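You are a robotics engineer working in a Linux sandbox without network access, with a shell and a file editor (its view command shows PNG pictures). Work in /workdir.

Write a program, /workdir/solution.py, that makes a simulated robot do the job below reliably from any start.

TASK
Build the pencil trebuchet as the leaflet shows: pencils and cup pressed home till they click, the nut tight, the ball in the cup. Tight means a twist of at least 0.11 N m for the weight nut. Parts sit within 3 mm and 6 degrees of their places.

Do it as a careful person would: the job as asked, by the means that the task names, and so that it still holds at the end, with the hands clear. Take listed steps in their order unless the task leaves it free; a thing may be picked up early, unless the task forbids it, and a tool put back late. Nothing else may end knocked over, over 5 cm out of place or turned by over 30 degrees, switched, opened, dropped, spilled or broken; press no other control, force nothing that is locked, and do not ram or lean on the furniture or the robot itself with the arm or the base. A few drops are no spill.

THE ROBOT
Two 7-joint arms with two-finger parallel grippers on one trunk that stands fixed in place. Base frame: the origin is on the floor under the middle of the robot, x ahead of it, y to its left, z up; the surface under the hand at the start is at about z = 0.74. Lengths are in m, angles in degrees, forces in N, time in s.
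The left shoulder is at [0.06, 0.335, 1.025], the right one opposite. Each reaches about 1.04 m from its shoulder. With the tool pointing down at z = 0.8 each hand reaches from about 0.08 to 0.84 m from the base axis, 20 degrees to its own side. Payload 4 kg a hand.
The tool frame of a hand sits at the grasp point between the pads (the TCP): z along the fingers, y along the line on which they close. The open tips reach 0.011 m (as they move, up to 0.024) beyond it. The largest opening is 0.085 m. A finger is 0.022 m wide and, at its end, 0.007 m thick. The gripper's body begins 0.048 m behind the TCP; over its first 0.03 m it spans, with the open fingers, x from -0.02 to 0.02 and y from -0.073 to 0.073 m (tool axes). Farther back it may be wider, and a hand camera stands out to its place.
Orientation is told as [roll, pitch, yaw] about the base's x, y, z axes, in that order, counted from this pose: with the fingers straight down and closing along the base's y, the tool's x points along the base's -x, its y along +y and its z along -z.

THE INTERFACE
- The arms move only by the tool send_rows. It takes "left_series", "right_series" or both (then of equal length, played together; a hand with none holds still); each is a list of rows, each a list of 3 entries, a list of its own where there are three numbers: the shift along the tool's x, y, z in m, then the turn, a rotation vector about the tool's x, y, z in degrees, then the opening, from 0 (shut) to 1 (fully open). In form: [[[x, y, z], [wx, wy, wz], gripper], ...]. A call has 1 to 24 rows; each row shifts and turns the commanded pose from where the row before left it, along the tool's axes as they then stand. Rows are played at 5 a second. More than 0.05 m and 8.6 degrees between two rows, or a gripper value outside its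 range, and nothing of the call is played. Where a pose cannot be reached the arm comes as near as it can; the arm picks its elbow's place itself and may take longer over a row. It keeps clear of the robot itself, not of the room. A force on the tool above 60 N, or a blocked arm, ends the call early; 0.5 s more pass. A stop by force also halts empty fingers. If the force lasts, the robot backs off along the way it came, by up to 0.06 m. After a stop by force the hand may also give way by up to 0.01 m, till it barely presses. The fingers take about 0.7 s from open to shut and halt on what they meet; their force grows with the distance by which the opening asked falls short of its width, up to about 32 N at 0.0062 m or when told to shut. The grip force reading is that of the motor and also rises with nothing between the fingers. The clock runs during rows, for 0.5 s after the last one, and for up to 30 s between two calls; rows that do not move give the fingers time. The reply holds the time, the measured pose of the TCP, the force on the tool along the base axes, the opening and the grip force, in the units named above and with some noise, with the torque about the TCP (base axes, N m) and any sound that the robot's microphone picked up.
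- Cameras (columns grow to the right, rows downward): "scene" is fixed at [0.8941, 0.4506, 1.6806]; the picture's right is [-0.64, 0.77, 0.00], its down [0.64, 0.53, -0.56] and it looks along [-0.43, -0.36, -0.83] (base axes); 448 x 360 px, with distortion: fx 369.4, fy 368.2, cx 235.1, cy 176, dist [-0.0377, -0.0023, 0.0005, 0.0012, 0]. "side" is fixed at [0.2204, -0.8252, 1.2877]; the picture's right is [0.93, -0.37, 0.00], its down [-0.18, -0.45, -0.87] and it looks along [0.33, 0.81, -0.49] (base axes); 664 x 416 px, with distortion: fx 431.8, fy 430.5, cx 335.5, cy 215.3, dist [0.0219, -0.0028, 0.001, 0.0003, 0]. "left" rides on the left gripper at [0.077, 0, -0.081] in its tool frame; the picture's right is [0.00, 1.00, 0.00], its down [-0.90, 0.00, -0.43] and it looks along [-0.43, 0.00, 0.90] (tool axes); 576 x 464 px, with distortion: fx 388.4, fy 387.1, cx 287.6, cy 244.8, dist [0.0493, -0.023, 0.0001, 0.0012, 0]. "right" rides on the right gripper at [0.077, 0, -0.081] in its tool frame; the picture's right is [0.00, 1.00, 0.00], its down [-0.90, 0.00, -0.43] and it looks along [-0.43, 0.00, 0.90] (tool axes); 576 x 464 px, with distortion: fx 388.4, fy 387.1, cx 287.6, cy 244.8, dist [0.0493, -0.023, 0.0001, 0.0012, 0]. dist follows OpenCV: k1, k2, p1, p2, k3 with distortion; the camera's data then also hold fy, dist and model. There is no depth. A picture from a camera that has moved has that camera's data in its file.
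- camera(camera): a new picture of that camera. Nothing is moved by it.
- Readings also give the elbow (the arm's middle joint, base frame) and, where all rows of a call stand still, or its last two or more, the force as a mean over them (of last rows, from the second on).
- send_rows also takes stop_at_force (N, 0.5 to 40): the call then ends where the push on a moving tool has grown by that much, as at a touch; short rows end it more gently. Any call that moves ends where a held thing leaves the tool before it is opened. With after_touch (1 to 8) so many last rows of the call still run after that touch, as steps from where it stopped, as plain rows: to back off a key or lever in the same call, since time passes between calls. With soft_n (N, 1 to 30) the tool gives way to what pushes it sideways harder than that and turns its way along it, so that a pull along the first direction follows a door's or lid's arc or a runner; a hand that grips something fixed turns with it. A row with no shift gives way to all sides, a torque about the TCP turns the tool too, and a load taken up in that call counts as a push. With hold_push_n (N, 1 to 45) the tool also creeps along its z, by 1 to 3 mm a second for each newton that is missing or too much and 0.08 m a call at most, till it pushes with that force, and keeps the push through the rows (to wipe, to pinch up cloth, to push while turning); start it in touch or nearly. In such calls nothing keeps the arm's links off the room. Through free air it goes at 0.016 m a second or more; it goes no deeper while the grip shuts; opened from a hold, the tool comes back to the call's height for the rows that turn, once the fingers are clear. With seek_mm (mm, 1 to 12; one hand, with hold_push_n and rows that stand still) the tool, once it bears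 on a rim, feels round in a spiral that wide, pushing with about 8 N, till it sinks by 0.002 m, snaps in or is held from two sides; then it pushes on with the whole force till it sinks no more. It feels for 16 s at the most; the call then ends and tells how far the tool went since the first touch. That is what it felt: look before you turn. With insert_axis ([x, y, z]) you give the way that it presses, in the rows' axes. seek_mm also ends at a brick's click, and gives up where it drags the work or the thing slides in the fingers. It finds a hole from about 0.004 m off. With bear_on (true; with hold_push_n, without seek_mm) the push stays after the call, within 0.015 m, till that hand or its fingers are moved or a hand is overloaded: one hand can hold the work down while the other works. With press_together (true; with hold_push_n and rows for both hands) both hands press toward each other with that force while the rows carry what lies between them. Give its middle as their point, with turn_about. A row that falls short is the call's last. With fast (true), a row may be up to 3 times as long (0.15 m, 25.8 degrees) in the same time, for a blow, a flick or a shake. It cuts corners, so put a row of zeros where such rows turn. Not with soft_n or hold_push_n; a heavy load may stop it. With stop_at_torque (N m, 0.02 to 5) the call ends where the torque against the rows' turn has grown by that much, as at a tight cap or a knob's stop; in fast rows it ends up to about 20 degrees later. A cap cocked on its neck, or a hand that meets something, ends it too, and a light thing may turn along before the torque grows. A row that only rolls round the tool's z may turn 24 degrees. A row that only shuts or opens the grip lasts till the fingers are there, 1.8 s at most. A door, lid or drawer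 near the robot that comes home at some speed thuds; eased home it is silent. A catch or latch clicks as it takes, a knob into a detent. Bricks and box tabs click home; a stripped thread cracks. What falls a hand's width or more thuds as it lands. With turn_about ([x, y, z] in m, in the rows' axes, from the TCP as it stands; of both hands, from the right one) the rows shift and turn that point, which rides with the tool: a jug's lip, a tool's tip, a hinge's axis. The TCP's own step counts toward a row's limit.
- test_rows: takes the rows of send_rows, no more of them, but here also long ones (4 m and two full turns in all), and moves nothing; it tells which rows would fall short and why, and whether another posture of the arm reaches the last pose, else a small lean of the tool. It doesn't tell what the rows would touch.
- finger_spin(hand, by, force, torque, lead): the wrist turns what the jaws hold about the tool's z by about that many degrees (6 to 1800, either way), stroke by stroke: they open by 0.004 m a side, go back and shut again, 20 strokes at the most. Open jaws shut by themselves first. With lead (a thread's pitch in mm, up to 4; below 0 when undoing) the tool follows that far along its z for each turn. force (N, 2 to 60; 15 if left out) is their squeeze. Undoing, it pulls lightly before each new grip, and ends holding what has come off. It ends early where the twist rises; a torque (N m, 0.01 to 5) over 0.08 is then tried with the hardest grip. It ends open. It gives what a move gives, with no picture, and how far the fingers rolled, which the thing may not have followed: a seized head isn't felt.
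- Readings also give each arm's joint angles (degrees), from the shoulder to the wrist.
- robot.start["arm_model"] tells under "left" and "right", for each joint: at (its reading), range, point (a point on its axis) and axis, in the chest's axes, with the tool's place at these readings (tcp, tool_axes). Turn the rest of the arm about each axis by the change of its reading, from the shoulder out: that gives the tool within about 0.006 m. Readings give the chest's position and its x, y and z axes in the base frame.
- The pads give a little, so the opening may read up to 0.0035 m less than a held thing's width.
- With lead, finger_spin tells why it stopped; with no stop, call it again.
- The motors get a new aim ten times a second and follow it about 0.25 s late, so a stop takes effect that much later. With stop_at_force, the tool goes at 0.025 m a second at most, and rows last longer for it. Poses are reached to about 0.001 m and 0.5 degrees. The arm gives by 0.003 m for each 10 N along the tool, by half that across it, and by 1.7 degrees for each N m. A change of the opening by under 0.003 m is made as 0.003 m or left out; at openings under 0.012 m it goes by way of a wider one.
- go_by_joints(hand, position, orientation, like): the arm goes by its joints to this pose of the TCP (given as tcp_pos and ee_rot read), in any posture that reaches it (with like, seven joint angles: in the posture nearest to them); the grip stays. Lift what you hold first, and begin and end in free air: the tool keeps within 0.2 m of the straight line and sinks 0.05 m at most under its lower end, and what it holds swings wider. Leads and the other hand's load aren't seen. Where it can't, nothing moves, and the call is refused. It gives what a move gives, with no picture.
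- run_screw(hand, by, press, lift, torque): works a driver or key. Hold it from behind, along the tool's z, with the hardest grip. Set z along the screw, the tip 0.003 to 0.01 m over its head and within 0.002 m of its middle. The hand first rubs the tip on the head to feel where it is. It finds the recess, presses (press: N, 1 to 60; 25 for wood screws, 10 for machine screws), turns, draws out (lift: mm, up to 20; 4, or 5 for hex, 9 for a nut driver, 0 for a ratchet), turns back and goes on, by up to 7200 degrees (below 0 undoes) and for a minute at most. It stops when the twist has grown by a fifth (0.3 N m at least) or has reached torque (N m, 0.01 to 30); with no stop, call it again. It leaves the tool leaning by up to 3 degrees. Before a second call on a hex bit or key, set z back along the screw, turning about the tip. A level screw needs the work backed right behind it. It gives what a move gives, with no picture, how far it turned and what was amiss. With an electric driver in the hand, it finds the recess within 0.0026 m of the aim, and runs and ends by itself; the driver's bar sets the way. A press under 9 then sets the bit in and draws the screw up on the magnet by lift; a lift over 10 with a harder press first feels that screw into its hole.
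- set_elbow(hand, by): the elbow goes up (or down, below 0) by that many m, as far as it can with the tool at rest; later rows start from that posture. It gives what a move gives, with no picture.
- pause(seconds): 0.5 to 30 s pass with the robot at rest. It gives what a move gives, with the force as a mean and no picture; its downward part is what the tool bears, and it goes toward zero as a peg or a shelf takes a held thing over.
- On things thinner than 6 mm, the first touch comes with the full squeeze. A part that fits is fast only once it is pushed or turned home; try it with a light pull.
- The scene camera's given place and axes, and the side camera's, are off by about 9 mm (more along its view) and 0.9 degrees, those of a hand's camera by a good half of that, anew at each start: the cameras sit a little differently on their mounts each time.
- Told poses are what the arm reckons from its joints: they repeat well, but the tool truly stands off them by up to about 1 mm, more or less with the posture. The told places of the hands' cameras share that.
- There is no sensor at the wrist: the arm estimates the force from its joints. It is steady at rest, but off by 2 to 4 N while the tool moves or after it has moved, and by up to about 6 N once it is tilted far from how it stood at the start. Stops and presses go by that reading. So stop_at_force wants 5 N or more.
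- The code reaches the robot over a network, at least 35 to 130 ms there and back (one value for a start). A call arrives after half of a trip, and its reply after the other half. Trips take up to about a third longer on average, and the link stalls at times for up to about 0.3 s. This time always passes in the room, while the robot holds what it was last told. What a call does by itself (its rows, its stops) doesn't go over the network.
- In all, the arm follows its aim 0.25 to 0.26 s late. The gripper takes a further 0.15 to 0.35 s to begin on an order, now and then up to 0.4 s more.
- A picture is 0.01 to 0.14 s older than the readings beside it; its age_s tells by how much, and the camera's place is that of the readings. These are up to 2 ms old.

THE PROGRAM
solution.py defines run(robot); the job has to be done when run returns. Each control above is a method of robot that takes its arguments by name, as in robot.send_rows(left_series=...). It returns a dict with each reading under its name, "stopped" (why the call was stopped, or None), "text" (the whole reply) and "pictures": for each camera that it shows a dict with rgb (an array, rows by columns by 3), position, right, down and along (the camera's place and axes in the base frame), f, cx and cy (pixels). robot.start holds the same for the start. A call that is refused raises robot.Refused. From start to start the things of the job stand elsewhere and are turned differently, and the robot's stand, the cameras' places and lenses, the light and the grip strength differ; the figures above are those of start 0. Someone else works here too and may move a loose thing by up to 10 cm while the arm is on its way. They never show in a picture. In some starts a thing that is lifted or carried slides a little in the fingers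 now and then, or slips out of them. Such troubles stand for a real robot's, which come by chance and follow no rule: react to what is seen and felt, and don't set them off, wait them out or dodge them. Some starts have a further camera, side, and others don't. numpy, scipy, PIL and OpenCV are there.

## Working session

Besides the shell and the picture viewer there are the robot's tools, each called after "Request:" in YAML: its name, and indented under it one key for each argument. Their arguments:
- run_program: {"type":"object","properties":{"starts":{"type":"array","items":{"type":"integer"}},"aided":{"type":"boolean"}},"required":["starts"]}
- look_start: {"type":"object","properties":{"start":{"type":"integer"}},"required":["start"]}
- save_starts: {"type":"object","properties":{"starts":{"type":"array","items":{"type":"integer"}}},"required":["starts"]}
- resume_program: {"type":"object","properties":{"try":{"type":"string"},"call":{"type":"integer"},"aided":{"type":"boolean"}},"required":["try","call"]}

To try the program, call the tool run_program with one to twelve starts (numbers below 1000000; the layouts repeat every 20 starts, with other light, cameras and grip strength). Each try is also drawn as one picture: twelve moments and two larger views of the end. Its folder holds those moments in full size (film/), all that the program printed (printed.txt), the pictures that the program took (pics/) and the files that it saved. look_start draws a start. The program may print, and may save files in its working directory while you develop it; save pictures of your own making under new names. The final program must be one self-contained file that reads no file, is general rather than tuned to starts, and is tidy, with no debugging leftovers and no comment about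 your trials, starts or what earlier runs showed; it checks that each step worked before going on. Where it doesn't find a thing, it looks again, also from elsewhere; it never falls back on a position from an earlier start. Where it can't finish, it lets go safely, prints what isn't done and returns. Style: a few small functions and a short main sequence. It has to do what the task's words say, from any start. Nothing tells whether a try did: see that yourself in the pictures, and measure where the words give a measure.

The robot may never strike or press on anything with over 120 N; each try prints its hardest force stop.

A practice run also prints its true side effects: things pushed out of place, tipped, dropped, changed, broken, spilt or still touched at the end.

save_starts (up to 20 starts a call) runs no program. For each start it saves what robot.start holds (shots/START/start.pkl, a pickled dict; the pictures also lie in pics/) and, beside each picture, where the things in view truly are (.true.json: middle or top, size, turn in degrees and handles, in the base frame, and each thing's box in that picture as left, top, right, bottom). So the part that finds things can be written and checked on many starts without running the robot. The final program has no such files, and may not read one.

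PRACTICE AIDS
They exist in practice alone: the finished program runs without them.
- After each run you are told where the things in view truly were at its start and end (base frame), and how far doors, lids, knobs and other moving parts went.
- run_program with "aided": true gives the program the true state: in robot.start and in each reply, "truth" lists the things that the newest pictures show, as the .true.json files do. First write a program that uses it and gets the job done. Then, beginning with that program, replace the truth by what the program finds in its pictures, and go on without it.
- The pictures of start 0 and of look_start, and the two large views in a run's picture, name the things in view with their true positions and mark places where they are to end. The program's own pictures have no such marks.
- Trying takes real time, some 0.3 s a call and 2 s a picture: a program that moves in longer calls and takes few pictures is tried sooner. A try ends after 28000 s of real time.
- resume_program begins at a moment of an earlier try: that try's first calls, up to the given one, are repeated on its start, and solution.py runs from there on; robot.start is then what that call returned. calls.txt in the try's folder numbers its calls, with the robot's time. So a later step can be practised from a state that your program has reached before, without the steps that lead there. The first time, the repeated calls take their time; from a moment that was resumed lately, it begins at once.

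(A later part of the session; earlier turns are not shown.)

```bash
cd /workdir; cat src/d_find.py src/e_hand.py
```

```text
def find_base(view):
    """The base's pose from its four dark holes, or None."""
    spots = view.on_level(dark_spots(view), TABLE + 22)
    gaps = np.linalg.norm(spots[:, None] - spots, axis=2)
    best = (0.3, None)
    for a, b in zip(*np.nonzero(abs(gaps - 48) < 4)):
        T = shift(spots[a]) @ turn(Z, np.degrees(np.arctan2(*(spots[b] - spots[a])[1::-1]))) @ shift(-HOLES[0])
        if np.linalg.norm(apply(T, HOLES)[:, None] - spots, axis=2).min(1).max() < 7:
            T, merit = refine([view], SHAPES['base'], T, [4, 4, 8, 0.7, 0.7, 3], (4, 3, 2))
            socket = refine([view], Shape([], [rim(14.6, SOCKET)]), T, [1, 1, 1, 0.1, 0.1, 0.1], (3, 2))[1]
            best = max(best, (min(merit, socket), T), key=lambda found: found[0])
    return best[1]


def calibrate(hand, views, base):
    """Sets the hand's camera mount from views of the base's holes, and returns the base's pose."""
    sightings, expected = [], sum(view.shows(apply(base, HOLES)).sum() for view in views)
    for view in views:
        spots = dark_spots(view)
        gaps = np.linalg.norm(apply(base, HOLES)[:, None] - view.on_level(spots, base[2, 3]), axis=2)
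        if len(spots):
            sightings += [(view, HOLES[i] - Z, spots[gap.argmin()]) for i, gap in enumerate(gaps) if gap.min() < 22]

    def level(x):
        return flat(base) @ nudge(np.r_[x[6:9], 0, 0, x[9]])

    def misfit(x):
        hand.mount = MOUNT @ nudge(x[:6])
        return np.concatenate([x[:6] / [20, 20, 20, 1.5, 1.5, 1.5]] + [view.project(apply(level(x), hole)) - uv for view, hole, uv in sightings])

    x = least_squares(misfit, np.zeros(10), loss='soft_l1', f_scale=0.5).x
    met = np.linalg.norm(misfit(x)[6:].reshape(-1, 2), axis=1) < 2
    if met.sum() < max(18, 0.8 * expected, len(met) - 3):
        hand.mount = MOUNT
        raise Trouble("the views of the base's holes do not agree")
    wood = apply(base, grid(100, 60, 10))
    pixels = [view.rgb[v, u] for view in views for u, v in view.project(wood[view.shows(wood)]).astype(int)]
    hand.balance = np.array([210, 200, 165]) / np.median(pixels, 0)
    return level(x)


def flat(T):
    """The pose, set level."""
    return shift(T[:3, 3]) @ turn(Z, np.degrees(np.arctan2(T[1, 0], T[0, 0])))


def find_fixture(views, shape, guess, reach):
    """Searches round a guess for a large thing that stands level."""
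    middle = apply(guess, shape.middle * [1, 1, 0])
    views = sorted(views, key=lambda view: np.linalg.norm(view.project(middle) - view.centre))[:4]
    offsets, poses = grid(reach, reach, 5), guess @ turn(Z, np.arange(-30, 31, 2))
    scores = sum(np.array([view.scan(3, shape, T, offsets) for T in poses]) for view in views)
    i, j = np.unravel_index(scores.argmax(), scores.shape)
    return refine(views, shape, shift(offsets[j]) @ poses[i], [4, 4, 0.1, 0.1, 0.1, 2], (8, 5, 3, 2))


class Heights:
    """The top of whatever stands on the table, on a 1 mm grid, widened by several margins."""
    CORNER, SIZE = np.array([100, -720]), (900, 1500)

    def __init__(self, things, wall):
        top = np.full(self.SIZE, TABLE, np.float32)
        top[:, int(wall - self.CORNER[1]):] = 2000
        for thing in things:
            for solid in thing.shape.solids:
                corners = apply(thing.pose, solid.corners)[:, :2] - self.CORNER
                (i0, j0), (i1, j1) = np.clip([corners.min(0), corners.max(0) + 2], 0, self.SIZE).astype(int)
                x, y = np.ogrid[i0:i1, j0:j1]
                a, b, c, d = (solid.planes @ inv(thing.pose)).T[:, :, None, None]
                z = -(a * (x + self.CORNER[0]) + b * (y + self.CORNER[1]) + d - 0.4) / np.where(abs(c) < 1e-6, 1e-6, c)
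                high, low = np.where(c > -1e-6, z, 9e3).min(0), np.where(c > -1e-6, 0, z).max(0)
                top[i0:i1, j0:j1] = np.maximum(top[i0:i1, j0:j1], np.where(low <= high, high - 0.4, 0))
        self.maps = {0: top}

    def under(self, points, margin=0):
        if margin not in self.maps:
            diamond = cv2.dilate(self.maps[0], cv2.getStructuringElement(cv2.MORPH_CROSS, (3, 3)), iterations=margin // 2)
            self.maps[margin] = cv2.dilate(diamond, None, iterations=margin - margin // 2)
        i, j = (np.clip(points[..., k] - self.CORNER[k] + 0.5, 0, self.SIZE[k] - 1).astype(int) for k in (0, 1))
        return self.maps[margin][i, j]

    def gap(self, points, margin):
        """The least height of the points over the map."""
        return (points[..., 2] - self.under(points, margin)).min(-1)


def clues(view, kind):
    """Pixels at which a part of this kind may be."""
    mask = view.coloured(kind).astype(np.uint8)
    if kind in ('weight', 'brace'):
        spots = dark_spots(view)
        u, v = spots.astype(int).T
        return spots[cv2.blur(255 * mask, (21, 21))[v, u] > 110]
    mask = cv2.morphologyEx(mask, cv2.MORPH_OPEN, np.ones((3, 3), np.uint8))
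    _, _, stats, centres = cv2.connectedComponentsWithStats(mask)
    area = stats[1:, 4] * ((view.pose[2, 3] - TABLE) / view.f[0]) ** 2
    return centres[1:][(area > 100) & (area < 5000)]


def resting_poses(views, kind, spot, ground, count):
    """The few poses in which a part that rests near the spot would best explain the pictures."""
    shape, found = SHAPES[kind], []
    offsets = grid(6 + shape.radius / 2.5, 6 + shape.radius / 2.5, 1.5 + shape.radius / 80)
    blurs = [1.5 if np.linalg.norm(view.pose[:3, 3] - spot) > 300 else 3 for view in views]
    for rest in RESTS[kind]:
        T = shift(spot) @ rest @ shift(-shape.middle)
        offsets[:, 2] -= ground.gap(apply(T, shape.points[::3]) + offsets[:, None], 0)
        scores = sum(view.scan(blur, shape, T, offsets) for view, blur in zip(views, blurs))
        found.append((scores.max() + 0.04 * len(views) * (rest[2, 2] > 0.99), shift(offsets[scores.argmax()]) @ T))
    return [T for _, T in sorted(found, key=lambda f: -f[0])[:count]]


def recognise(views, kind, poses):
    """The best fit that comes of these poses, and its merit. Colour counts too: it tells a pencil's ends apart,
    and a dark hole tells the nut from the cup."""
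    shape = SHAPES[kind]
    T, merit = max((refine(views, shape, T, [3, 3, 4, 9, 9, 6], (6, 4, 3, 2, 2)) for T in poses), key=lambda f: f[1])
    if kind == 'pencil':
        T = min(T, T @ at(z=174.2) @ FLIP[1], key=lambda T: sum(view.colour_share(kind, T, slice(1, 3)) for view in views))
    T, merit = refine(views, shape, T, [3, 3, 4, 9, 9, 6], (3, 2, 2))
    if kind in ('nut', 'cup'):
        middle = apply(T, shape.middle)
        pierced = any((np.linalg.norm(view.on_level(dark_spots(view), middle[2] + 6) - middle, axis=1) < 9).any() for view in views)
        merit *= 1.15 if pierced == (kind == 'nut') else 0.7
    return T, merit * min(1, 1.8 * max(view.colour_share(kind, T) for view in views))


def settled(views, shape, T, ground):
    """Pictures tell height and slope poorly, so a part that nearly rests on the ground is taken to do so."""
    middle, points, rest = shift(apply(T, shape.middle)), shape.points[::len(shape.points) // 300 + 1], T
    for tilts in (grid(8, 8, 1), grid(1, 1, 0.2)):
        poses = middle @ turn(tilts) @ inv(middle) @ rest
        gaps = ground.gap(apply(poses, points), 0)
        best = np.argmax(gaps - 0.01 * np.linalg.norm(tilts, axis=1))
        rest = poses[best]
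    rest = at(z=-gaps[best]) @ rest
    if abs(apply(rest, points) - apply(T, points)).max() > 1.5 + shape.radius / 18:
        return T
    return refine(views, shape, rest, [2, 2, 0.1, 0.1, 0.1, 3], (6, 4, 3, 2))[0]


# ---------------------------------------------------------------- moving

DOWN = np.diag([-1.0, 1.0, -1.0, 1.0])
ROOM = 4.0
GIRTH = np.array([0, 0, 60, 85, 60, 60, 60])
BULK = Shape([box(-55, 105, -75, 75, -330, -48)])


def fill(x, y0, y1, z0, z1, step):
    """Points through a box and through its mirror image in y."""
    axes = [np.linspace(a, b, int(np.ceil((b - a) / step)) + 1) for a, b in (x, (y0, y1), (z0, z1))]
    points = np.stack(np.meshgrid(*axes), -1).reshape(-1, 3)
    return np.vstack([points, points * [1, -1, 1]])


@lru_cache(None)
def envelope(width, room):
    """Points of the fingers, as they close on a width from some room on each side, and points of the hand behind them."""
    w, t = width / 2, tip(width)
    tips = [fill((-11, 11), w, w + room + 7.5, t, t, 3), fill((-11, 11), w, w + room + 13, t - 36, t - 6, 6)]
    body = [fill((-15, 15), w + 10, w + room + 26, t - 40, t - 40, 10), fill((-20, 20), 5, 62 + w / 4, -72, -48, 12),
            fill((-52, 38), 6, 18, -122, -82, 14), fill((-28, 28), 30, 30, -150, -98, 14), fill((68, 103), 5, 15, -118, -84, 12),
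            fill((46, 60), 5, 15, -120, -104, 16), fill((38, 80), 7, 48, -175, -140, 15), fill((-45, 45), 15, 45, -350, -170, 30)]
    return np.vstack(tips), np.vstack(body)


def between(A, B, step, other_way=False):
    """Poses from A to B in steps that a row allows; the tool swings the short way and rolls either way."""
    swing = A[:3, :3].T @ unit(np.cross(A[:3, 2], B[:3, 2])) * angle(A[:3, 2], B[:3, 2])
    roll = rotvec(inv(A @ turn(swing)) @ B)[2]
    roll -= np.copysign(360, roll) * other_way
    count = int(max(apart(A, B) / step, np.hypot(np.linalg.norm(swing), roll) / 8) + 0.999) or 1
    k = np.arange(1, count + 1) / count
    return shift(np.outer(k, B[:3, 3] - A[:3, 3])) @ A @ turn(swing, k) @ turn(Z, roll * k)


class Hand:
    def __init__(self, robot, name):
        self.robot, self.name, self.side = robot, name, 1 if name == 'left' else -1
        self.model = {key: np.array(value) for key, value in robot.start['arm_model'][name].items()}
        self.model['point'] = 1000 * (self.model['point'] + robot.start['chest position'])
        self.mount, self.balance, self.wall = MOUNT, np.ones(3), 550.0
        self.opening, self.part, self.held, self.shunned = 85.0, None, None, []
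        self.ready = self.busy = self.clicked = False
        self.read(robot.start)
        self.first = self.aim = self.pose

    def read(self, reply):
        roll, pitch, yaw = reply[self.name + '_ee_rot']
        self.pose = shift(np.multiply(reply[self.name + '_tcp_pos'], 1000)) @ turn(Z, yaw) @ turn(Y, pitch) @ turn(X, roll) @ DOWN
        self.width, self.force = 1000 * reply[self.name + '_grip_width'], np.array(reply[self.name + '_ft_force'])
        self.joints = np.array(reply[self.name + '_joint angles'])
        self.grip = reply[self.name + '_grasp_force'] * (self.width > 3)
        self.clicked |= 'snap' in reply['text'] or 'click' in reply['text']
        if self.part:
            self.part.pose = self.pose @ self.held
        return reply

    def posture(self, T):
        """With the elbow at its top: the wrist's distance from the shoulder, its bend, its roll and the forearm's twist."""
        z = T[..., :3, 2]
        span = T[..., :3, 3] - 310 * z - self.model['point'][1]
        length, u = np.linalg.norm(span, axis=-1, keepdims=True), unit(span)
        a = np.minimum((421 ** 2 - 314 ** 2 + length ** 2) / (2 * length), 421)
        forearm = unit(span - a * u - np.sqrt(421 ** 2 - a * a) * unit(Z - u[..., 2:] * u))
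        roll = np.arctan2(np.sum(forearm * T[..., :3, 1], -1), np.sum(forearm * T[..., :3, 0], -1))
        across = unit(np.cross(Z, u))
        twist = np.arctan2(np.sum(z * across, -1), np.sum(z * np.cross(across, forearm), -1))
        return length[..., 0], angle(forearm, z), np.degrees(roll), np.degrees(twist)

    def strain(self, T):
        """0 for a pose that is easy to hold, 1 at the edge of what the arm may do."""
        length, bend, roll, twist = self.posture(T)
        wrist = T[..., :3, 3] - 310 * T[..., :3, 2]
        shunned = sum((apart(T, pose) < 90) & (np.sum(T[..., :3, :3] * pose[:3, :3], (-1, -2)) > 2.85) for pose in self.shunned)
        return np.max([(length - 660) / 60, (350 - length) / 80, (bend - 90) / 20, (28 - bend) / 20, (abs(roll) - 120) / 30,
                       (abs(twist) - 95) / 35, (wrist[..., 1] - self.wall + 130) / 50, (T[..., 1, 3] - self.wall + 150) / 45,
                       (-self.side * T[..., 1, 3] - 100) / 130, (240 - wrist[..., 0]) / 110, 0 * length], 0) + 0.9 * shunned

    def linkage(self, joints):
        M, points, axes = SAME, [], []
        for point, axis, by in zip(self.model['point'], self.model['axis'], joints - self.model['at']):
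            points.append(apply(M, point))
            axes.append(M[:3, :3] @ axis)
            step = nudge(np.r_[0, 0, 0, axis * by])
            step[:3, 3] = point - step[:3, :3] @ point
            M = M @ step
        return M @ self.first, np.array(points), np.array(axes)

    def can_follow(self, poses):
        """Plays the poses on the arm's model, with the least joint motion, and watches the joints' ends and the wall."""
        joints, (low, high) = self.joints, self.model['range'].T
        spare = np.minimum(np.minimum(joints - low, high - joints) - 1, 3)
        wall = np.maximum(self.wall - GIRTH, self.linkage(joints)[1][:, 1] + 2)
        for goal in poses:
            for _ in range(2):
                T, points, axes = self.linkage(joints)
                J = np.vstack([np.cross(axes, T[:3, 3] - points).T / 1000, axes.T])
                error = np.r_[(goal[:3, 3] - T[:3, 3]) / 1000, cv2.Rodrigues(goal[:3, :3] @ T[:3, :3].T)[0].ravel()]
                joints = joints + np.degrees(J.T @ np.linalg.solve(J @ J.T + 1e-5 * np.eye(6), error))
            if (np.minimum(joints - low, high - joints) < spare).any() or apart(T, goal) > 8 or (points[:, 1] > wall).any():
                return False
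        return True

    def rows(self, poses):
        steps = inv(np.array([self.aim, *poses[:-1]])) @ np.array(poses)
        return {self.name + '_series': [[(T[:3, 3] / 1000).tolist(), rotvec(T).tolist(), min(self.opening / 85, 1.0)] for T in steps]}

    def in_reach(self, path):
        with suppress(self.robot.Refused):
            return 'short' not in self.robot.test_rows(**self.rows(path[::-(len(path) // 24 + 1)][::-1]))['text']

    def send(self, poses, **how):
        """Plays poses as rows. Returns whether a touch that was asked for ended them."""
        way, trail = unit((poses[-1] - self.aim)[:3, 3]), np.array([self.aim, *poses])
        for batch in (poses[first:first + 24] for first in range(0, len(poses), 24)):
            reply = self.read(self.robot.send_rows(**self.rows(batch), **how))
            self.aim, stopped = batch[-1], reply['stopped'] or ''
            if 'as was asked' in stopped:
                self.aim = shift(way * ((self.pose - self.aim)[:3, 3] @ way)) @ self.aim
                return True
            self.aim = self.pose if stopped else self.aim
            if 'left the tool' in stopped or self.part and self.grip < 0.5:
                raise Trouble('a part slipped in the fingers')
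            if stopped or 'leant' in reply['text']:
                self.retreat(trail)
                raise Bump(f'the {self.name} arm was held up')
            if 'out of reach' in reply['text']:
                raise Trouble(f'the {self.name} arm fell short')
        return False

    def retreat(self, trail):
        """Goes back a few steps along the poses on which the hand came, and keeps away from where they led."""
        self.shunned, self.ready = self.shunned + [trail[-1]], False
        back = trail[:max(np.argmin(apart(trail, self.pose) + angle(trail[:, :3, 2], self.pose[:3, 2])), 1)][::-1][:4]
        self.read(self.robot.send_rows(**self.rows([*between(self.aim, back[0], 20), *back[1:]])))
        self.aim = self.pose

    def move(self, T, step=30, **how):
        return self.send(between(self.aim, T, step), **how)

    def settle(self, T, point=0 * Z, way=Z):
        """Brings a point of the tool frame to where it is at pose T. The arm ignores small corrections and its joints
        stick, so each try backs off a little and comes in the same way again."""
        aim, aside = T, 2.6 * unit(np.cross(way, [1, 0.4 * self.side, 0]))
        aside = aside + np.cross(way, aside)
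        for _ in range(4):
            self.send([*between(self.aim, shift(6 * way + aside) @ aim, 10), *shift(np.outer([6, 3, 0], way)) @ aim])
            off = apply(T, point) - apply(self.pose, point)
            if np.linalg.norm(np.cross(off, way)) < 0.25:
                break
            aim = shift(off) @ aim

    def set_opening(self, opening):
        self.opening = opening
        self.send([self.aim])

    def squeeze(self, opening):
        """Closes the fingers till they are at rest. On a soft part they may lose their touch and find it again."""
        for _ in range(5):
            before = self.width
            with suppress(Trouble):
                self.set_opening(opening)
                if abs(self.width - before) < 0.4:
                    return

    def look(self):
        self.read(self.robot.pause(seconds=0.5))
        return View(self.robot.camera(camera=self.name)['pictures'][self.name], self)

    def gap(self, poses, heights):
        """How far the hand and its load stay over everything, with a wide berth. Empty fingers may be at any opening."""
        if self.part:
            points = [*envelope(round(self.width), 0), apply(self.held, self.part.shape.points[::3])]
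        else:
            points = [*envelope(85, 0), envelope(42, 0)[0], envelope(0, 0)[0]]
        return heights.gap(apply(poses, np.vstack(points)), 12)

    def route(self, T, bend, other_way, heights):
        """A path to a pose, bent aside, that rises once, as far as needed, and comes down once."""
        level = np.r_[[self.aim], between(self.aim, T, 12, other_way)]
        level = shift(np.outer(np.sin(np.linspace(0, np.pi, len(level))), bend)) @ level
        need = np.maximum(0, 12 - self.gap(level, heights))
        need = np.maximum(need, np.maximum(np.r_[need[1:], 0], np.r_[0, need[:-1]]))
        lift = np.minimum(np.maximum.accumulate(need), np.maximum.accumulate(need[::-1])[::-1])
        lifted = shift(np.outer(lift, Z)) @ level
        path = [self.aim]
        for i, pose in enumerate(lifted):
            ends = i in (0, len(lifted) - 1)
            if ends or len(between(path[-1], lifted[i + 1], 35)) > 1 or abs(lift[i + 1] + lift[i - 1] - 2 * lift[i]) > 8:
                path += list(between(path[-1], pose, 20 if i == 0 else 35)) + [pose] * int(ends and lift[i] > 0)
        return np.array(path[1:] + list(between(path[-1], T, 15)))

    def way(self, T, heights):
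        """A path that the arm can follow over and round whatever is in the way, or None."""
        short = abs(self.posture(T)[2] - self.posture(self.aim)[2]) < 180
        for other_way in (not short, short):
            for sizes in ([0], [70, 160]):
                paths = [self.route(T, size * side, other_way, heights) for size in sizes for side in (-X, Y, -Y, X)[:1 + size]]
                for path in sorted(paths, key=lambda p: apart(p[1:], p[:-1]).sum()):
                    if path[:, 2, 3].max() < 1250 and path[:, 0, 3].min() > 150 and self.can_follow(path) and self.in_reach(path):
                        return path

    def travel(self, goals, heights):
        """Goes to the first of the goals to which there is a way, from a fresh posture if need be."""
        goals = np.reshape(goals, (-1, 4, 4))
        path = self.first_way(goals[:10], heights)
        if path is None:
            self.unwind()
            path = self.first_way(goals[:60], heights)
        if path is None:
            self.shunned += [goals[0]] * 2
            raise Trouble(f'the {self.name} arm has no way to where it should go')
        self.send(path)
        if abs(np.prod(np.sin(np.radians(self.joints[1:3])))) > 0.25:
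            self.read(self.robot.set_elbow(hand=self.name, by=0.1))

    def first_way(self, goals, heights):
        return next((path for path in (self.way(T, heights) for T in goals) if path is not None), None)

    def unwind(self):
        """Rises over everything and goes to the resting place, with the elbow on top and the joints far from their ends."""
        height = 1070 + (min(self.pose[2, 3] - apply(self.part.pose, self.part.shape.points)[:, 2].min(), 110) if self.part else 0)
        if self.aim[2, 3] < height:
            self.move(at(z=height - self.aim[2, 3]) @ self.aim)
        with suppress(self.robot.Refused):
            self.read(self.robot.go_by_joints(hand=self.name, position=[0.47, 0.4 * self.side, height / 1000], orientation=[0, 0, 180],
                                              like=[25 * self.side, 17, 25 * self.side, 85, -8 * self.side, 80, 0]))
            self.aim = self.pose

    def viewpoints(self, target, distance):
        """Tool poses from which the camera faces the target, from that distance or farther, and what each costs."""
        poses = combine(shift(target), ROUND, turn(Y, np.arange(-20, 31, 10)), turn(X, [-15, 0, 15]), DOWN @ LENS,
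                        shift(-np.outer(distance + np.array([0, 70, 160]), Z)), inv(self.mount))
        strain = self.strain(poses)
        return poses, 3 * strain + 20 * (strain > 1) + 3 * (np.arange(len(poses)) % 3)
```

```bash
cd /workdir; cat src/f_cell.py src/g_carry.py
```

```text
# ---------------------------------------------------------------- the table

UNKNOWN = [Thing('unknown', SAME, Shape([box(250, 990, -700, 770, TABLE, 1003)]))]
FIXTURES = {'left tray': (at(-25, 275, -13), 90), 'right tray': (at(-25, -280, -13), 90), 'leaflet': (at(215, -15, -22), 100)}

# Where the trays have seats for the long parts.
SEATS = {'left tray': [('pencil', slot @ at(z=1.5)) for slot in RACK]
         + [('brace', at(x, 30, 13.7) @ turn(Z, 90)) for x in (-67, -12)],
         'right tray': [('prop', at(110, -70)), ('arm', at(30, 60, 17.7))]}


class Cell:
    """Both hands and what is known of the table: the fixtures, the loose parts and the parts that are built in."""

    def __init__(self, robot):
        self.hands = self.left, self.right = Hand(robot, 'left'), Hand(robot, 'right')
        self.fixtures, self.loose, self.built, self.lost, self.bumped = {}, [], [], None, False

    @property
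    def middle(self):
        return np.mean([tray.middle for tray in self.things('left tray', 'right tray')], 0)

    def things(self, *kinds):
        return [thing for thing in [*self.fixtures.values(), *self.built, *self.loose] if not kinds or thing.kind in kinds]

    def work(self, *kinds):
        return [thing for thing in [self.fixtures['base'], *self.built] if not kinds or thing.kind in kinds]

    def neighbours(self, part):
        return [thing for thing in self.things()
                if thing is not part and np.linalg.norm(thing.middle - part.middle) < thing.shape.radius + part.shape.radius + 80]

    def on_base(self, part):
        return (abs(apply(inv(self.fixtures['base'].pose) @ part.pose, part.shape.points)[:, :2]) < [125, 70]).all(1).any()

    def lose(self, part):
        self.loose, self.lost = [other for other in self.loose if other is not part], part

    def heights(self, without=None, besides=()):
        return Heights([thing for thing in self.things() or UNKNOWN if thing is not without] + list(besides), self.left.wall)

    def ground(self):
        return Heights(self.fixtures.values(), 9999)

    def other(self, hand):
        return self.right if hand is self.left else self.left

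    def nearest(self, point):
        return self.left if point[1] > self.fixtures['base'].middle[1] else self.right

    def park(self, hand):
        rest = at(470, 400 * hand.side, 1040) @ turn(Z, 180) @ DOWN
        if apart(hand.aim, rest) > 40:
            hand.travel(rest, self.heights(besides=[Thing('hand', self.other(hand).pose, BULK)]))

    def room_for(self, hand):
        """Parks the other hand unless it is at work, and returns the heights that this one has to keep over."""
        other = self.other(hand)
        if not (other.part or other.busy):
            self.park(other)
        return self.heights(besides=[Thing('hand', other.pose, BULK)] + [self.lost] * bool(self.lost))

    def look_at(self, hand, target, distance, bias=None):
        """A view of the target, from above unless a bias prefers other poses."""
        heights, (poses, cost) = self.room_for(hand), hand.viewpoints(target, distance)
        slant, roll = angle((poses @ hand.mount)[:, :3, 2], -Z), hand.posture(poses)[2]
        cost += bias(poses, slant, roll) if bias else slant / 15 + abs(roll - hand.posture(hand.aim)[2]) / 200
        hand.travel(poses[np.argsort(cost + 100 * (hand.gap(poses, heights) <= 12))], heights)
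        if not hand.part and hand.opening < 85:
            hand.set_opening(85.0)
        return hand.look()


def sweep(cell, hand, middle, distance=430):
    """Views of the hand's side of the table."""
    for x, y in [(-110, 20), (-110, 230), (-60, 400), (160, 400), (160, 230), (160, 20)]:
        yield cell.look_at(hand, np.array([middle[0] + x, middle[1] + y * hand.side, TABLE]), distance)


def views_round(cell, hand, target):
    """Views of one point that differ as much as they can."""
    views = []
    for wanted, distance in [(0, 250), (80, 170), (150, 240), (0, 170), (-80, 240), (-150, 170)]:
        def bias(poses, slant, roll):
            novelty = np.min([angle(poses[:, :3, 2], T[:3, 2]) + angle((poses @ LENS)[:, :3, 2], (T @ LENS)[:3, 2]) / 2
                              for T in [DOWN] + [view.tool for view in views]], 0)
            return (abs(roll + wanted * hand.side) - novelty) / 30 + np.maximum(slant - 35, 0) / 5

        views.append(cell.look_at(hand, target, distance, bias))
    return views


def spot_base(cell):
    for x, y in [(490, 30), (420, 100), (560, 100), (560, -60), (420, -60), (490, 220), (490, -180)]:
        base = find_base(cell.look_at(cell.left if y > 0 else cell.right, np.array([x, y, TABLE]), 430))
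        if base is not None:
            return flat(base)
    raise Trouble('the base is not to be seen')


def place_fixtures(cell, views, base):
    """Finds the trays and the leaflet round the base, and takes the trays' seats as filled. Tells whether all fit well."""
    cell.fixtures, cell.loose, good = {'base': Thing('base', base)}, [], True
    for kind, (guess, reach) in FIXTURES.items():
        pose, merit = find_fixture(views, SHAPES[kind], shift(base[:3, 3]) @ guess, reach)
        cell.fixtures[kind], good = Thing(kind, pose), good and merit > 0.4
        cell.loose += [Thing(part, pose @ seat) for part, seat in SEATS.get(kind, [])]
    return good


def views_of(cell, part):
    """Close views of a part from three sides."""
    hand, covers, views = cell.nearest(part.middle), cell.neighbours(part), []

    def bias(poses, slant, roll):
        eyes = (poses @ hand.mount)[:, :3, 3]
        novelty = np.min([50 + 0 * slant] + [angle(unit(eyes - part.middle), unit(view.pose[:3, 3] - part.middle)) for view in views], 0)
        return (abs(slant - 30) - novelty) / 10 + 8 * unseen(covers, eyes, part.middle) + abs(roll - hand.posture(hand.aim)[2]) / 300

    for _ in range(3):
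        views.append(cell.look_at(hand, part.middle, 160 + part.shape.radius, bias))
        views[-1].covers = covers
    return views


def is_new(cell, part):
    return all(np.linalg.norm(part.middle - other.middle) > 7 for other in cell.loose + cell.built)


def examine(cell, part):
    """Finds from close by how a part rests that should be about here, and lists it. Tells whether it was there."""
    views, ground = views_of(cell, part), cell.ground()
    pose, merit = recognise(views, part.kind, [part.pose, *resting_poses(views, part.kind, part.middle, ground, 8)])
    part = Thing(part.kind, settled(views, part.shape, pose, ground))
    if merit > 0.45 and is_new(cell, part):
        cell.loose.append(part)
    return part in cell.loose


def discover(cell, views, kind, fresh):
    """What may be parts of a kind that are not listed yet, in the fresh ones among these views. The likeliest comes first."""
    ground, tried, found = cell.ground(), [(thing.middle, 12) for thing in cell.loose + cell.built], []
    for view in views:
        view.covers = cell.things('leaflet')
    for view in fresh:
        for uv in clues(view, kind):
            spot = view.on_level(uv[None], TABLE + 12)[0]
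            if not (-205 < spot[0] - cell.middle[0] < 360 and -560 < spot[1] - cell.middle[1] < 620) or ground.under(spot) > TABLE + 40:
                continue
            if unseen(cell.things(kind), spot[None], view.pose[:3, 3]).any():
                continue
            spot = view.on_level(uv[None], ground.under(spot) + 10)[0]
            near = sorted((v for v in views if v.shows(spot[None])[0]), key=lambda v: np.linalg.norm(v.pose[:3, 3] - spot))[:3]
            if near and all(np.linalg.norm(spot - point) > radius for point, radius in tried):
                pose, merit = recognise(near, kind, resting_poses(near, kind, spot, ground, 3))
                found.append((merit, Thing(kind, pose, sure=False)))
                tried.append((found[-1][1].middle, SHAPES[kind].radius + 3) if merit > 0.48 else (spot, 8))
    return sorted(found, key=lambda f: -f[0])


def search(cell, kind, near):
    """Looks for a missing part round a point, then all over the table."""
    def looks():
        for offset, distance in [(0 * X, 330), (-90 * X, 300), (90 * X, 300), (110 * Y, 300), (-110 * Y, 300)]:
            target = np.r_[(near + offset)[:2], TABLE]
            yield cell.look_at(cell.nearest(target), target, distance)
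        for offset, distance in [(0 * X, 430), (40 * X, 330)]:
            for hand in cell.hands:
                yield from sweep(cell, hand, base + offset, distance)

    base, views, vain = cell.fixtures['base'].middle, [], []
    for view in looks():
        views.append(view)
        for merit, part in discover(cell, views[-4:], kind, [view]):
            if merit > 0.38 and is_new(cell, part) and all(np.linalg.norm(part.middle - spot) > 10 for spot in vain):
                if examine(cell, part):
                    return
                vain.append(part.middle)
    raise Missing(f'a {kind} is not to be found')


def survey(cell):
    """Finds everything on the table and calibrates both hand cameras on the base."""
    cell.fixtures, cell.loose = {}, []
    for hand in cell.hands:
        hand.unwind()
    base = spot_base(cell)
    views = [view for hand in cell.hands for view in sweep(cell, hand, base[:3, 3])]
    place_fixtures(cell, views, base)
    for hand in cell.hands[::-1]:
        close = views_round(cell, hand, base[:3, 3])
        base = calibrate(hand, close + [view for view in views if view.hand is hand], base)
    if not place_fixtures(cell, views, base):
        raise Trouble('a tray or the leaflet is not to be seen')
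    cell.left.wall = cell.fixtures['left tray'].middle[1] + 355
    for kind in ('grip', 'block', 'nut', 'cup', 'ball', 'weight'):
        for merit, part in discover(cell, views, kind, views):
            if merit > 0.48 and len(cell.things(kind)) < COUNTS[kind] and is_new(cell, part):
                cell.loose.append(part)


# ---------------------------------------------------------------- picking and carrying

NO = 50.0
STAND, WIDE = 55, 15  # before a grasp the hand stands this far back, with this much room on each side of the part
FRAME = Shape([box(-35, 90, -55, 55, 0, 225), box(-165, -35, -15, 15, 0, 200)])
SQUEEZE = {'grip': [2], 'cup': [3, 6.5], 'ball': [3, 6.5]}
SOME_TILT, ANY_TILT = (0, -15, 15, -30, 30), range(-135, 136, 15)


def grasps(holds, tilts, offsets=(0,)):
    """Tool poses in a part's frame, each with the width that it holds and its cost. A leaning hand meets the part near
    the pads' lower corner, so that they reach as far down as they can. At 45 degrees either corner may be the lower."""
    found = []
    for (point, width, bites), tilt in product(holds, tilts):
        lean = (tilt + 45) % 90 - 45
        sin, cos = abs(np.sin(np.radians(lean))), np.cos(np.radians(lean))
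        if lean == -45:
            spots = [(slide, depth, 3 - depth / 2) for slide in (0, -4, 4, -6.5, 6.5, -8, 8) for depth in (4, 1, -1.2)]
        else:
            spots = [(slide, (bite - (11 - abs(slide)) * sin) / cos, 1.5 * rank + abs(slide) * (not lean) / 2)
                     for slide in ([2 * np.sign(lean) + lean / 7.5] if lean else offsets) for rank, bite in enumerate(bites)]
        found += [(point @ turn(Y, tilt) @ DOWN @ at(slide, 0, depth - tip(width)), width, cost + abs(tilt) / 12 + width / 20)
                  for slide, depth, cost in spots]
    return found


def stance_cost(hand, poses, width, heights, backs=(0,)):
    """What it costs to stand at each pose with the fingers round a width, and at some distances back from it."""
    strain, slant = hand.strain(poses), angle(poses[:, :3, 2], -Z)
    cost = 3 * strain + slant / 60 + (slant / 40) ** 2 + NO * ((strain > 1) | (slant > 62))
    for back in backs:
        tips, body = envelope(round(width), min(WIDE, (85 - round(width)) / 2) if back == STAND else ROOM)
        for points, low, margins in ((tips, 0.6, (2, 5)), (body, 4.0, (7, 14))):
            left = np.flatnonzero(cost < NO)
            placed = apply(poses[left].astype(np.float32), (points - back * Z).astype(np.float32))
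            cost[left] += NO * (heights.gap(placed, margins[0]) < low) + 2 * (heights.gap(placed, margins[1]) < low) * (back == 0)
    return cost


def ways_to_take(hands, part, choices, heights):
    """The grasps in which the part can be taken, cheapest first: the cost, the hand, the grasp and its width."""
    turns, ways = SYMMETRY[part.kind], []
    for grasp, width, cost in choices:
        for hand in hands:
            taking = stance_cost(hand, combine(part.pose, turns, grasp), width, heights, (0, 20, STAND))
            if taking.min() < NO:
                ways.append((cost + taking.min(), hand, turns[taking.argmin()] @ grasp, width))
    return sorted(ways, key=lambda way: way[0])


def plan(part, ways, goals, heights):
    """The cheapest of the ways that also brings the part to a goal: its cost, the hand, the grasp, its width and the goal."""
    best, turns = (NO, None, None, None, None), SYMMETRY[part.kind]
    for cost, hand, grasp, width in ways:
        if cost < best[0]:
            giving = stance_cost(hand, combine(goals, turns, grasp), width, heights)
            best = min(best, (cost + giving.min(), hand, grasp, width, goals[giving.argmin() // len(turns)]), key=lambda o: o[0])
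    return best


def sight(cell, view, part):
    """Corrects a loose part's place as this camera sees it, and tells whether it was there."""
    view.covers = cell.neighbours(part)
    move, merit = locate(view, [part], [3, 3, 0.3, 0.1, 0.1, 3], 8)
    if merit < (0.42 if view.colour_share(part.kind, move @ part.pose) > 0.3 else 0.62):
        return False
    part.pose = part.origin = move @ part.pose
    return True


def stand_before(cell, hand, tool, width):
    hand.opening = min(width + 2 * WIDE, 85)
    hand.travel(tool @ at(z=-STAND), cell.room_for(hand))


def approach(cell, hand, part, grasp, width):
    """Brings the open hand before the part and finds the tool's pose at it. A part that is hidden from there is seen from above first."""
    planned, points = part.pose @ grasp, apply(part.pose, part.shape.points)
    hidden = unseen(cell.neighbours(part), points, (planned @ at(z=-STAND) @ hand.mount)[:3, 3]).mean() > 0.35
    if not hidden:
        stand_before(cell, hand, planned, width)
    if not sight(cell, cell.look_at(hand, part.middle, 150 + part.shape.radius) if hidden else hand.look(), part):
        cell.lose(part)
        hand.shunned.append(planned)
        raise Trouble(f'the {part.kind} is not where it was')
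    tool = part.pose @ grasp
    if apart(tool @ at(z=-100), planned @ at(z=-100)) > 6 and stance_cost(hand, tool[None], width, cell.heights(part), (0, 20))[0] >= NO:
        raise Trouble(f'the {part.kind} needs another grasp')
    if hidden:
        stand_before(cell, hand, tool, width)
    return tool


def reach_in(hand, tool):
    hand.settle(tool @ at(z=-35), way=-tool[:3, 2])
    if hand.move(shift(tool[:3, 2] * ((tool - hand.pose)[:3, 3] @ tool[:3, 2])) @ hand.aim, 4, stop_at_force=8):
        raise Trouble('the fingers met something on their way in')


def close_on(hand, kind, width):
    """Grips a part. A delicate one is squeezed no more than a firm hold needs."""
    for _ in range(3):
        for by in SQUEEZE.get(kind, [width]):
            hand.squeeze(width - by)
            if hand.grip > 12:
                break
        if hand.grip > 1 and -5 < hand.width - width < 2:
            return
        hand.squeeze(width + 2 * ROOM)
    raise Trouble(f'the fingers missed the {kind}')


def pick(cell, hand, part, grasp, width):
    tool = approach(cell, hand, part, grasp, width)
    cell.lose(part)
    hand.opening, hand.busy, hand.ready, hand.clicked = width + 2 * ROOM, True, False, False
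    hand.shunned.append(tool)
    reach_in(hand, tool)
    if part.kind == 'pencil' and part.pose[2, 2] < 0.5:  # it slips from under the tips unless they are on the ground
        hand.move(at(z=-4.8) @ hand.aim, 1.2, stop_at_force=6)
    close_on(hand, part.kind, width)
    hand.shunned.pop()
    held = inv(hand.pose) @ part.pose
    hand.part, hand.held, hand.busy, cell.lost = part, at(y=-(held @ grasp)[1, 3]) @ held, False, None


def check_hold(view, hand):
    """Corrects the held part's pose in the fingers."""
    move, merit = follow(view, hand.part, hand.pose)
    if merit < (0.3 if hand.part.kind in ('grip', 'prop') else 0.42):
        raise Trouble(f'the {hand.part.kind} sits badly in the fingers')
    hand.part.pose = move @ hand.part.pose
    hand.held = inv(hand.pose) @ hand.part.pose


def best_turn(cell, hand, goal):
    """The goal, turned so that the hand can bring its part there most easily."""
    goals = combine(goal, SYMMETRY[hand.part.kind])
    tools = goals @ inv(hand.held)
    cost = stance_cost(hand, tools, hand.width, cell.room_for(hand))
    for nut in cell.work('nut'):  # the other hand needs room over it
        cost += 10 * (np.linalg.norm((apply(tools, BULK.points) - nut.middle)[..., :2], axis=-1).min(1) < 100)
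    return goals[np.argmin(cost + abs(hand.posture(tools)[2] - hand.posture(hand.aim)[2]) / 150)]


def lower(hand, height, force=6, step=2.4):
    """Lowers the held part to a height. Tells whether a touch ended that."""
    return hand.move(at(z=height - hand.part.pose[2, 3]) @ hand.aim, step, stop_at_force=force)


def hand_over(cell, hand):
    """From here on the held part is not to be lifted. It counts as lost till it is seen again."""
    cell.lost, hand.part, hand.busy = hand.part or cell.lost, None, True


def let_go(cell, hand):
    hand_over(cell, hand)
    hand.squeeze(min(max(hand.width + 2 * ROOM + 2, hand.opening), 85))
    hand.move(hand.aim @ at(z=-45), 12)
    hand.busy = False


def put_down(cell, hand, goal):
    part, heights = hand.part, cell.room_for(hand)
    hand.travel(at(z=40) @ goal @ inv(hand.held), heights)
    hand.settle(at(z=30) @ goal @ inv(hand.held))
    lower(hand, goal[2, 3] + 2, step=4) or lower(hand, goal[2, 3] - 2, step=1.2)
    let_go(cell, hand)
    part.pose, part.origin, part.sure = goal, goal, False
    cell.loose, cell.lost = cell.loose + [part], None


def free_places(cell, part, rests, hands):
    """Poses in which a part could be left, spot by spot, on level ground about the trays and handy for these hands."""
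    heights = cell.heights(part, [Thing('frame', cell.fixtures['base'].pose, FRAME)])
    rests = np.array([at(z=-apply(T, part.shape.points)[:, 2].min()) @ T for T in rests @ shift(-part.shape.middle)])
    outline = apply(rests, part.shape.points[::len(part.shape.points) // 70 + 1]) * [1, 1, 0]
    spots = cell.middle + np.r_[grid(140, 360, 20), grid(200, 180, 20) + [60, 320, 0]]
    spots[:, 2] = heights.under(spots)
    floor = heights.under(spots[:, None, None] + outline + 6 * unit(outline)).min(-1)
    free = heights.under(spots[:, None, None] + outline, 16).max(-1) < np.minimum(floor + 1, TABLE + 11)
    tools = shift(spots + 25 * Z) @ turn(Z, 180) @ DOWN
    cost = 4 * np.min([hand.strain(tools) for hand in hands], 0) + np.linalg.norm(spots - part.middle, axis=1) / 200
    cost += (heights.under(spots, 50) > TABLE + 23) + 2 * (heights.under(spots, 90) > TABLE + 70) + np.maximum(330 - spots[:, 0], 0) / 40
    chosen = []
    for i in np.argsort(cost):
        if free[i].any() and all(np.linalg.norm(spots[i] - spots[j]) > 35 for j in chosen):
            chosen.append(i)
    return [shift(spots[i]) @ rests[free[i]] for i in chosen[:24]]


def set_aside(cell, part, hands):
    """Moves a part to where these hands can take it well: upright if that can be done, else half way there."""
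    heights, holds = cell.heights(part), HOLDS[part.kind]
    choices = grasps(holds, ANY_TILT, (0, -6, 6)) + grasps(SIDE_HOLDS.get(part.kind, []), SOME_TILT)
    ways = ways_to_take(cell.hands, part, choices, heights)
    upright = SAME[None] if len(SYMMETRY[part.kind]) > 8 else turn(Z, np.arange(0, 360, 30))
    for rests, tilts in [(upright, (0,)), (lying(X, [90], 45), (-45, 45))][part.kind == 'pencil':]:
        options = []
        for rank, goals in enumerate(free_places(cell, part, rests, hands)):
            for goal in goals if len(options) < 8 * len(rests) else []:
                option = plan(part, ways, [goal], heights)
                onward = option[0] < NO and ways_to_take(hands, Thing(part.kind, goal), grasps(holds, tilts), heights)
                if onward:
                    options.append((option[0] + onward[0][0] + rank / 10, *option[1:]))
        if options:
            _, hand, grasp, width, goal = min(options, key=lambda option: option[0])
            pick(cell, hand, part, grasp, width)
            return put_down(cell, hand, best_turn(cell, hand, goal))
    cell.lose(part)
    raise Trouble(f'the {part.kind} cannot be reached')
```

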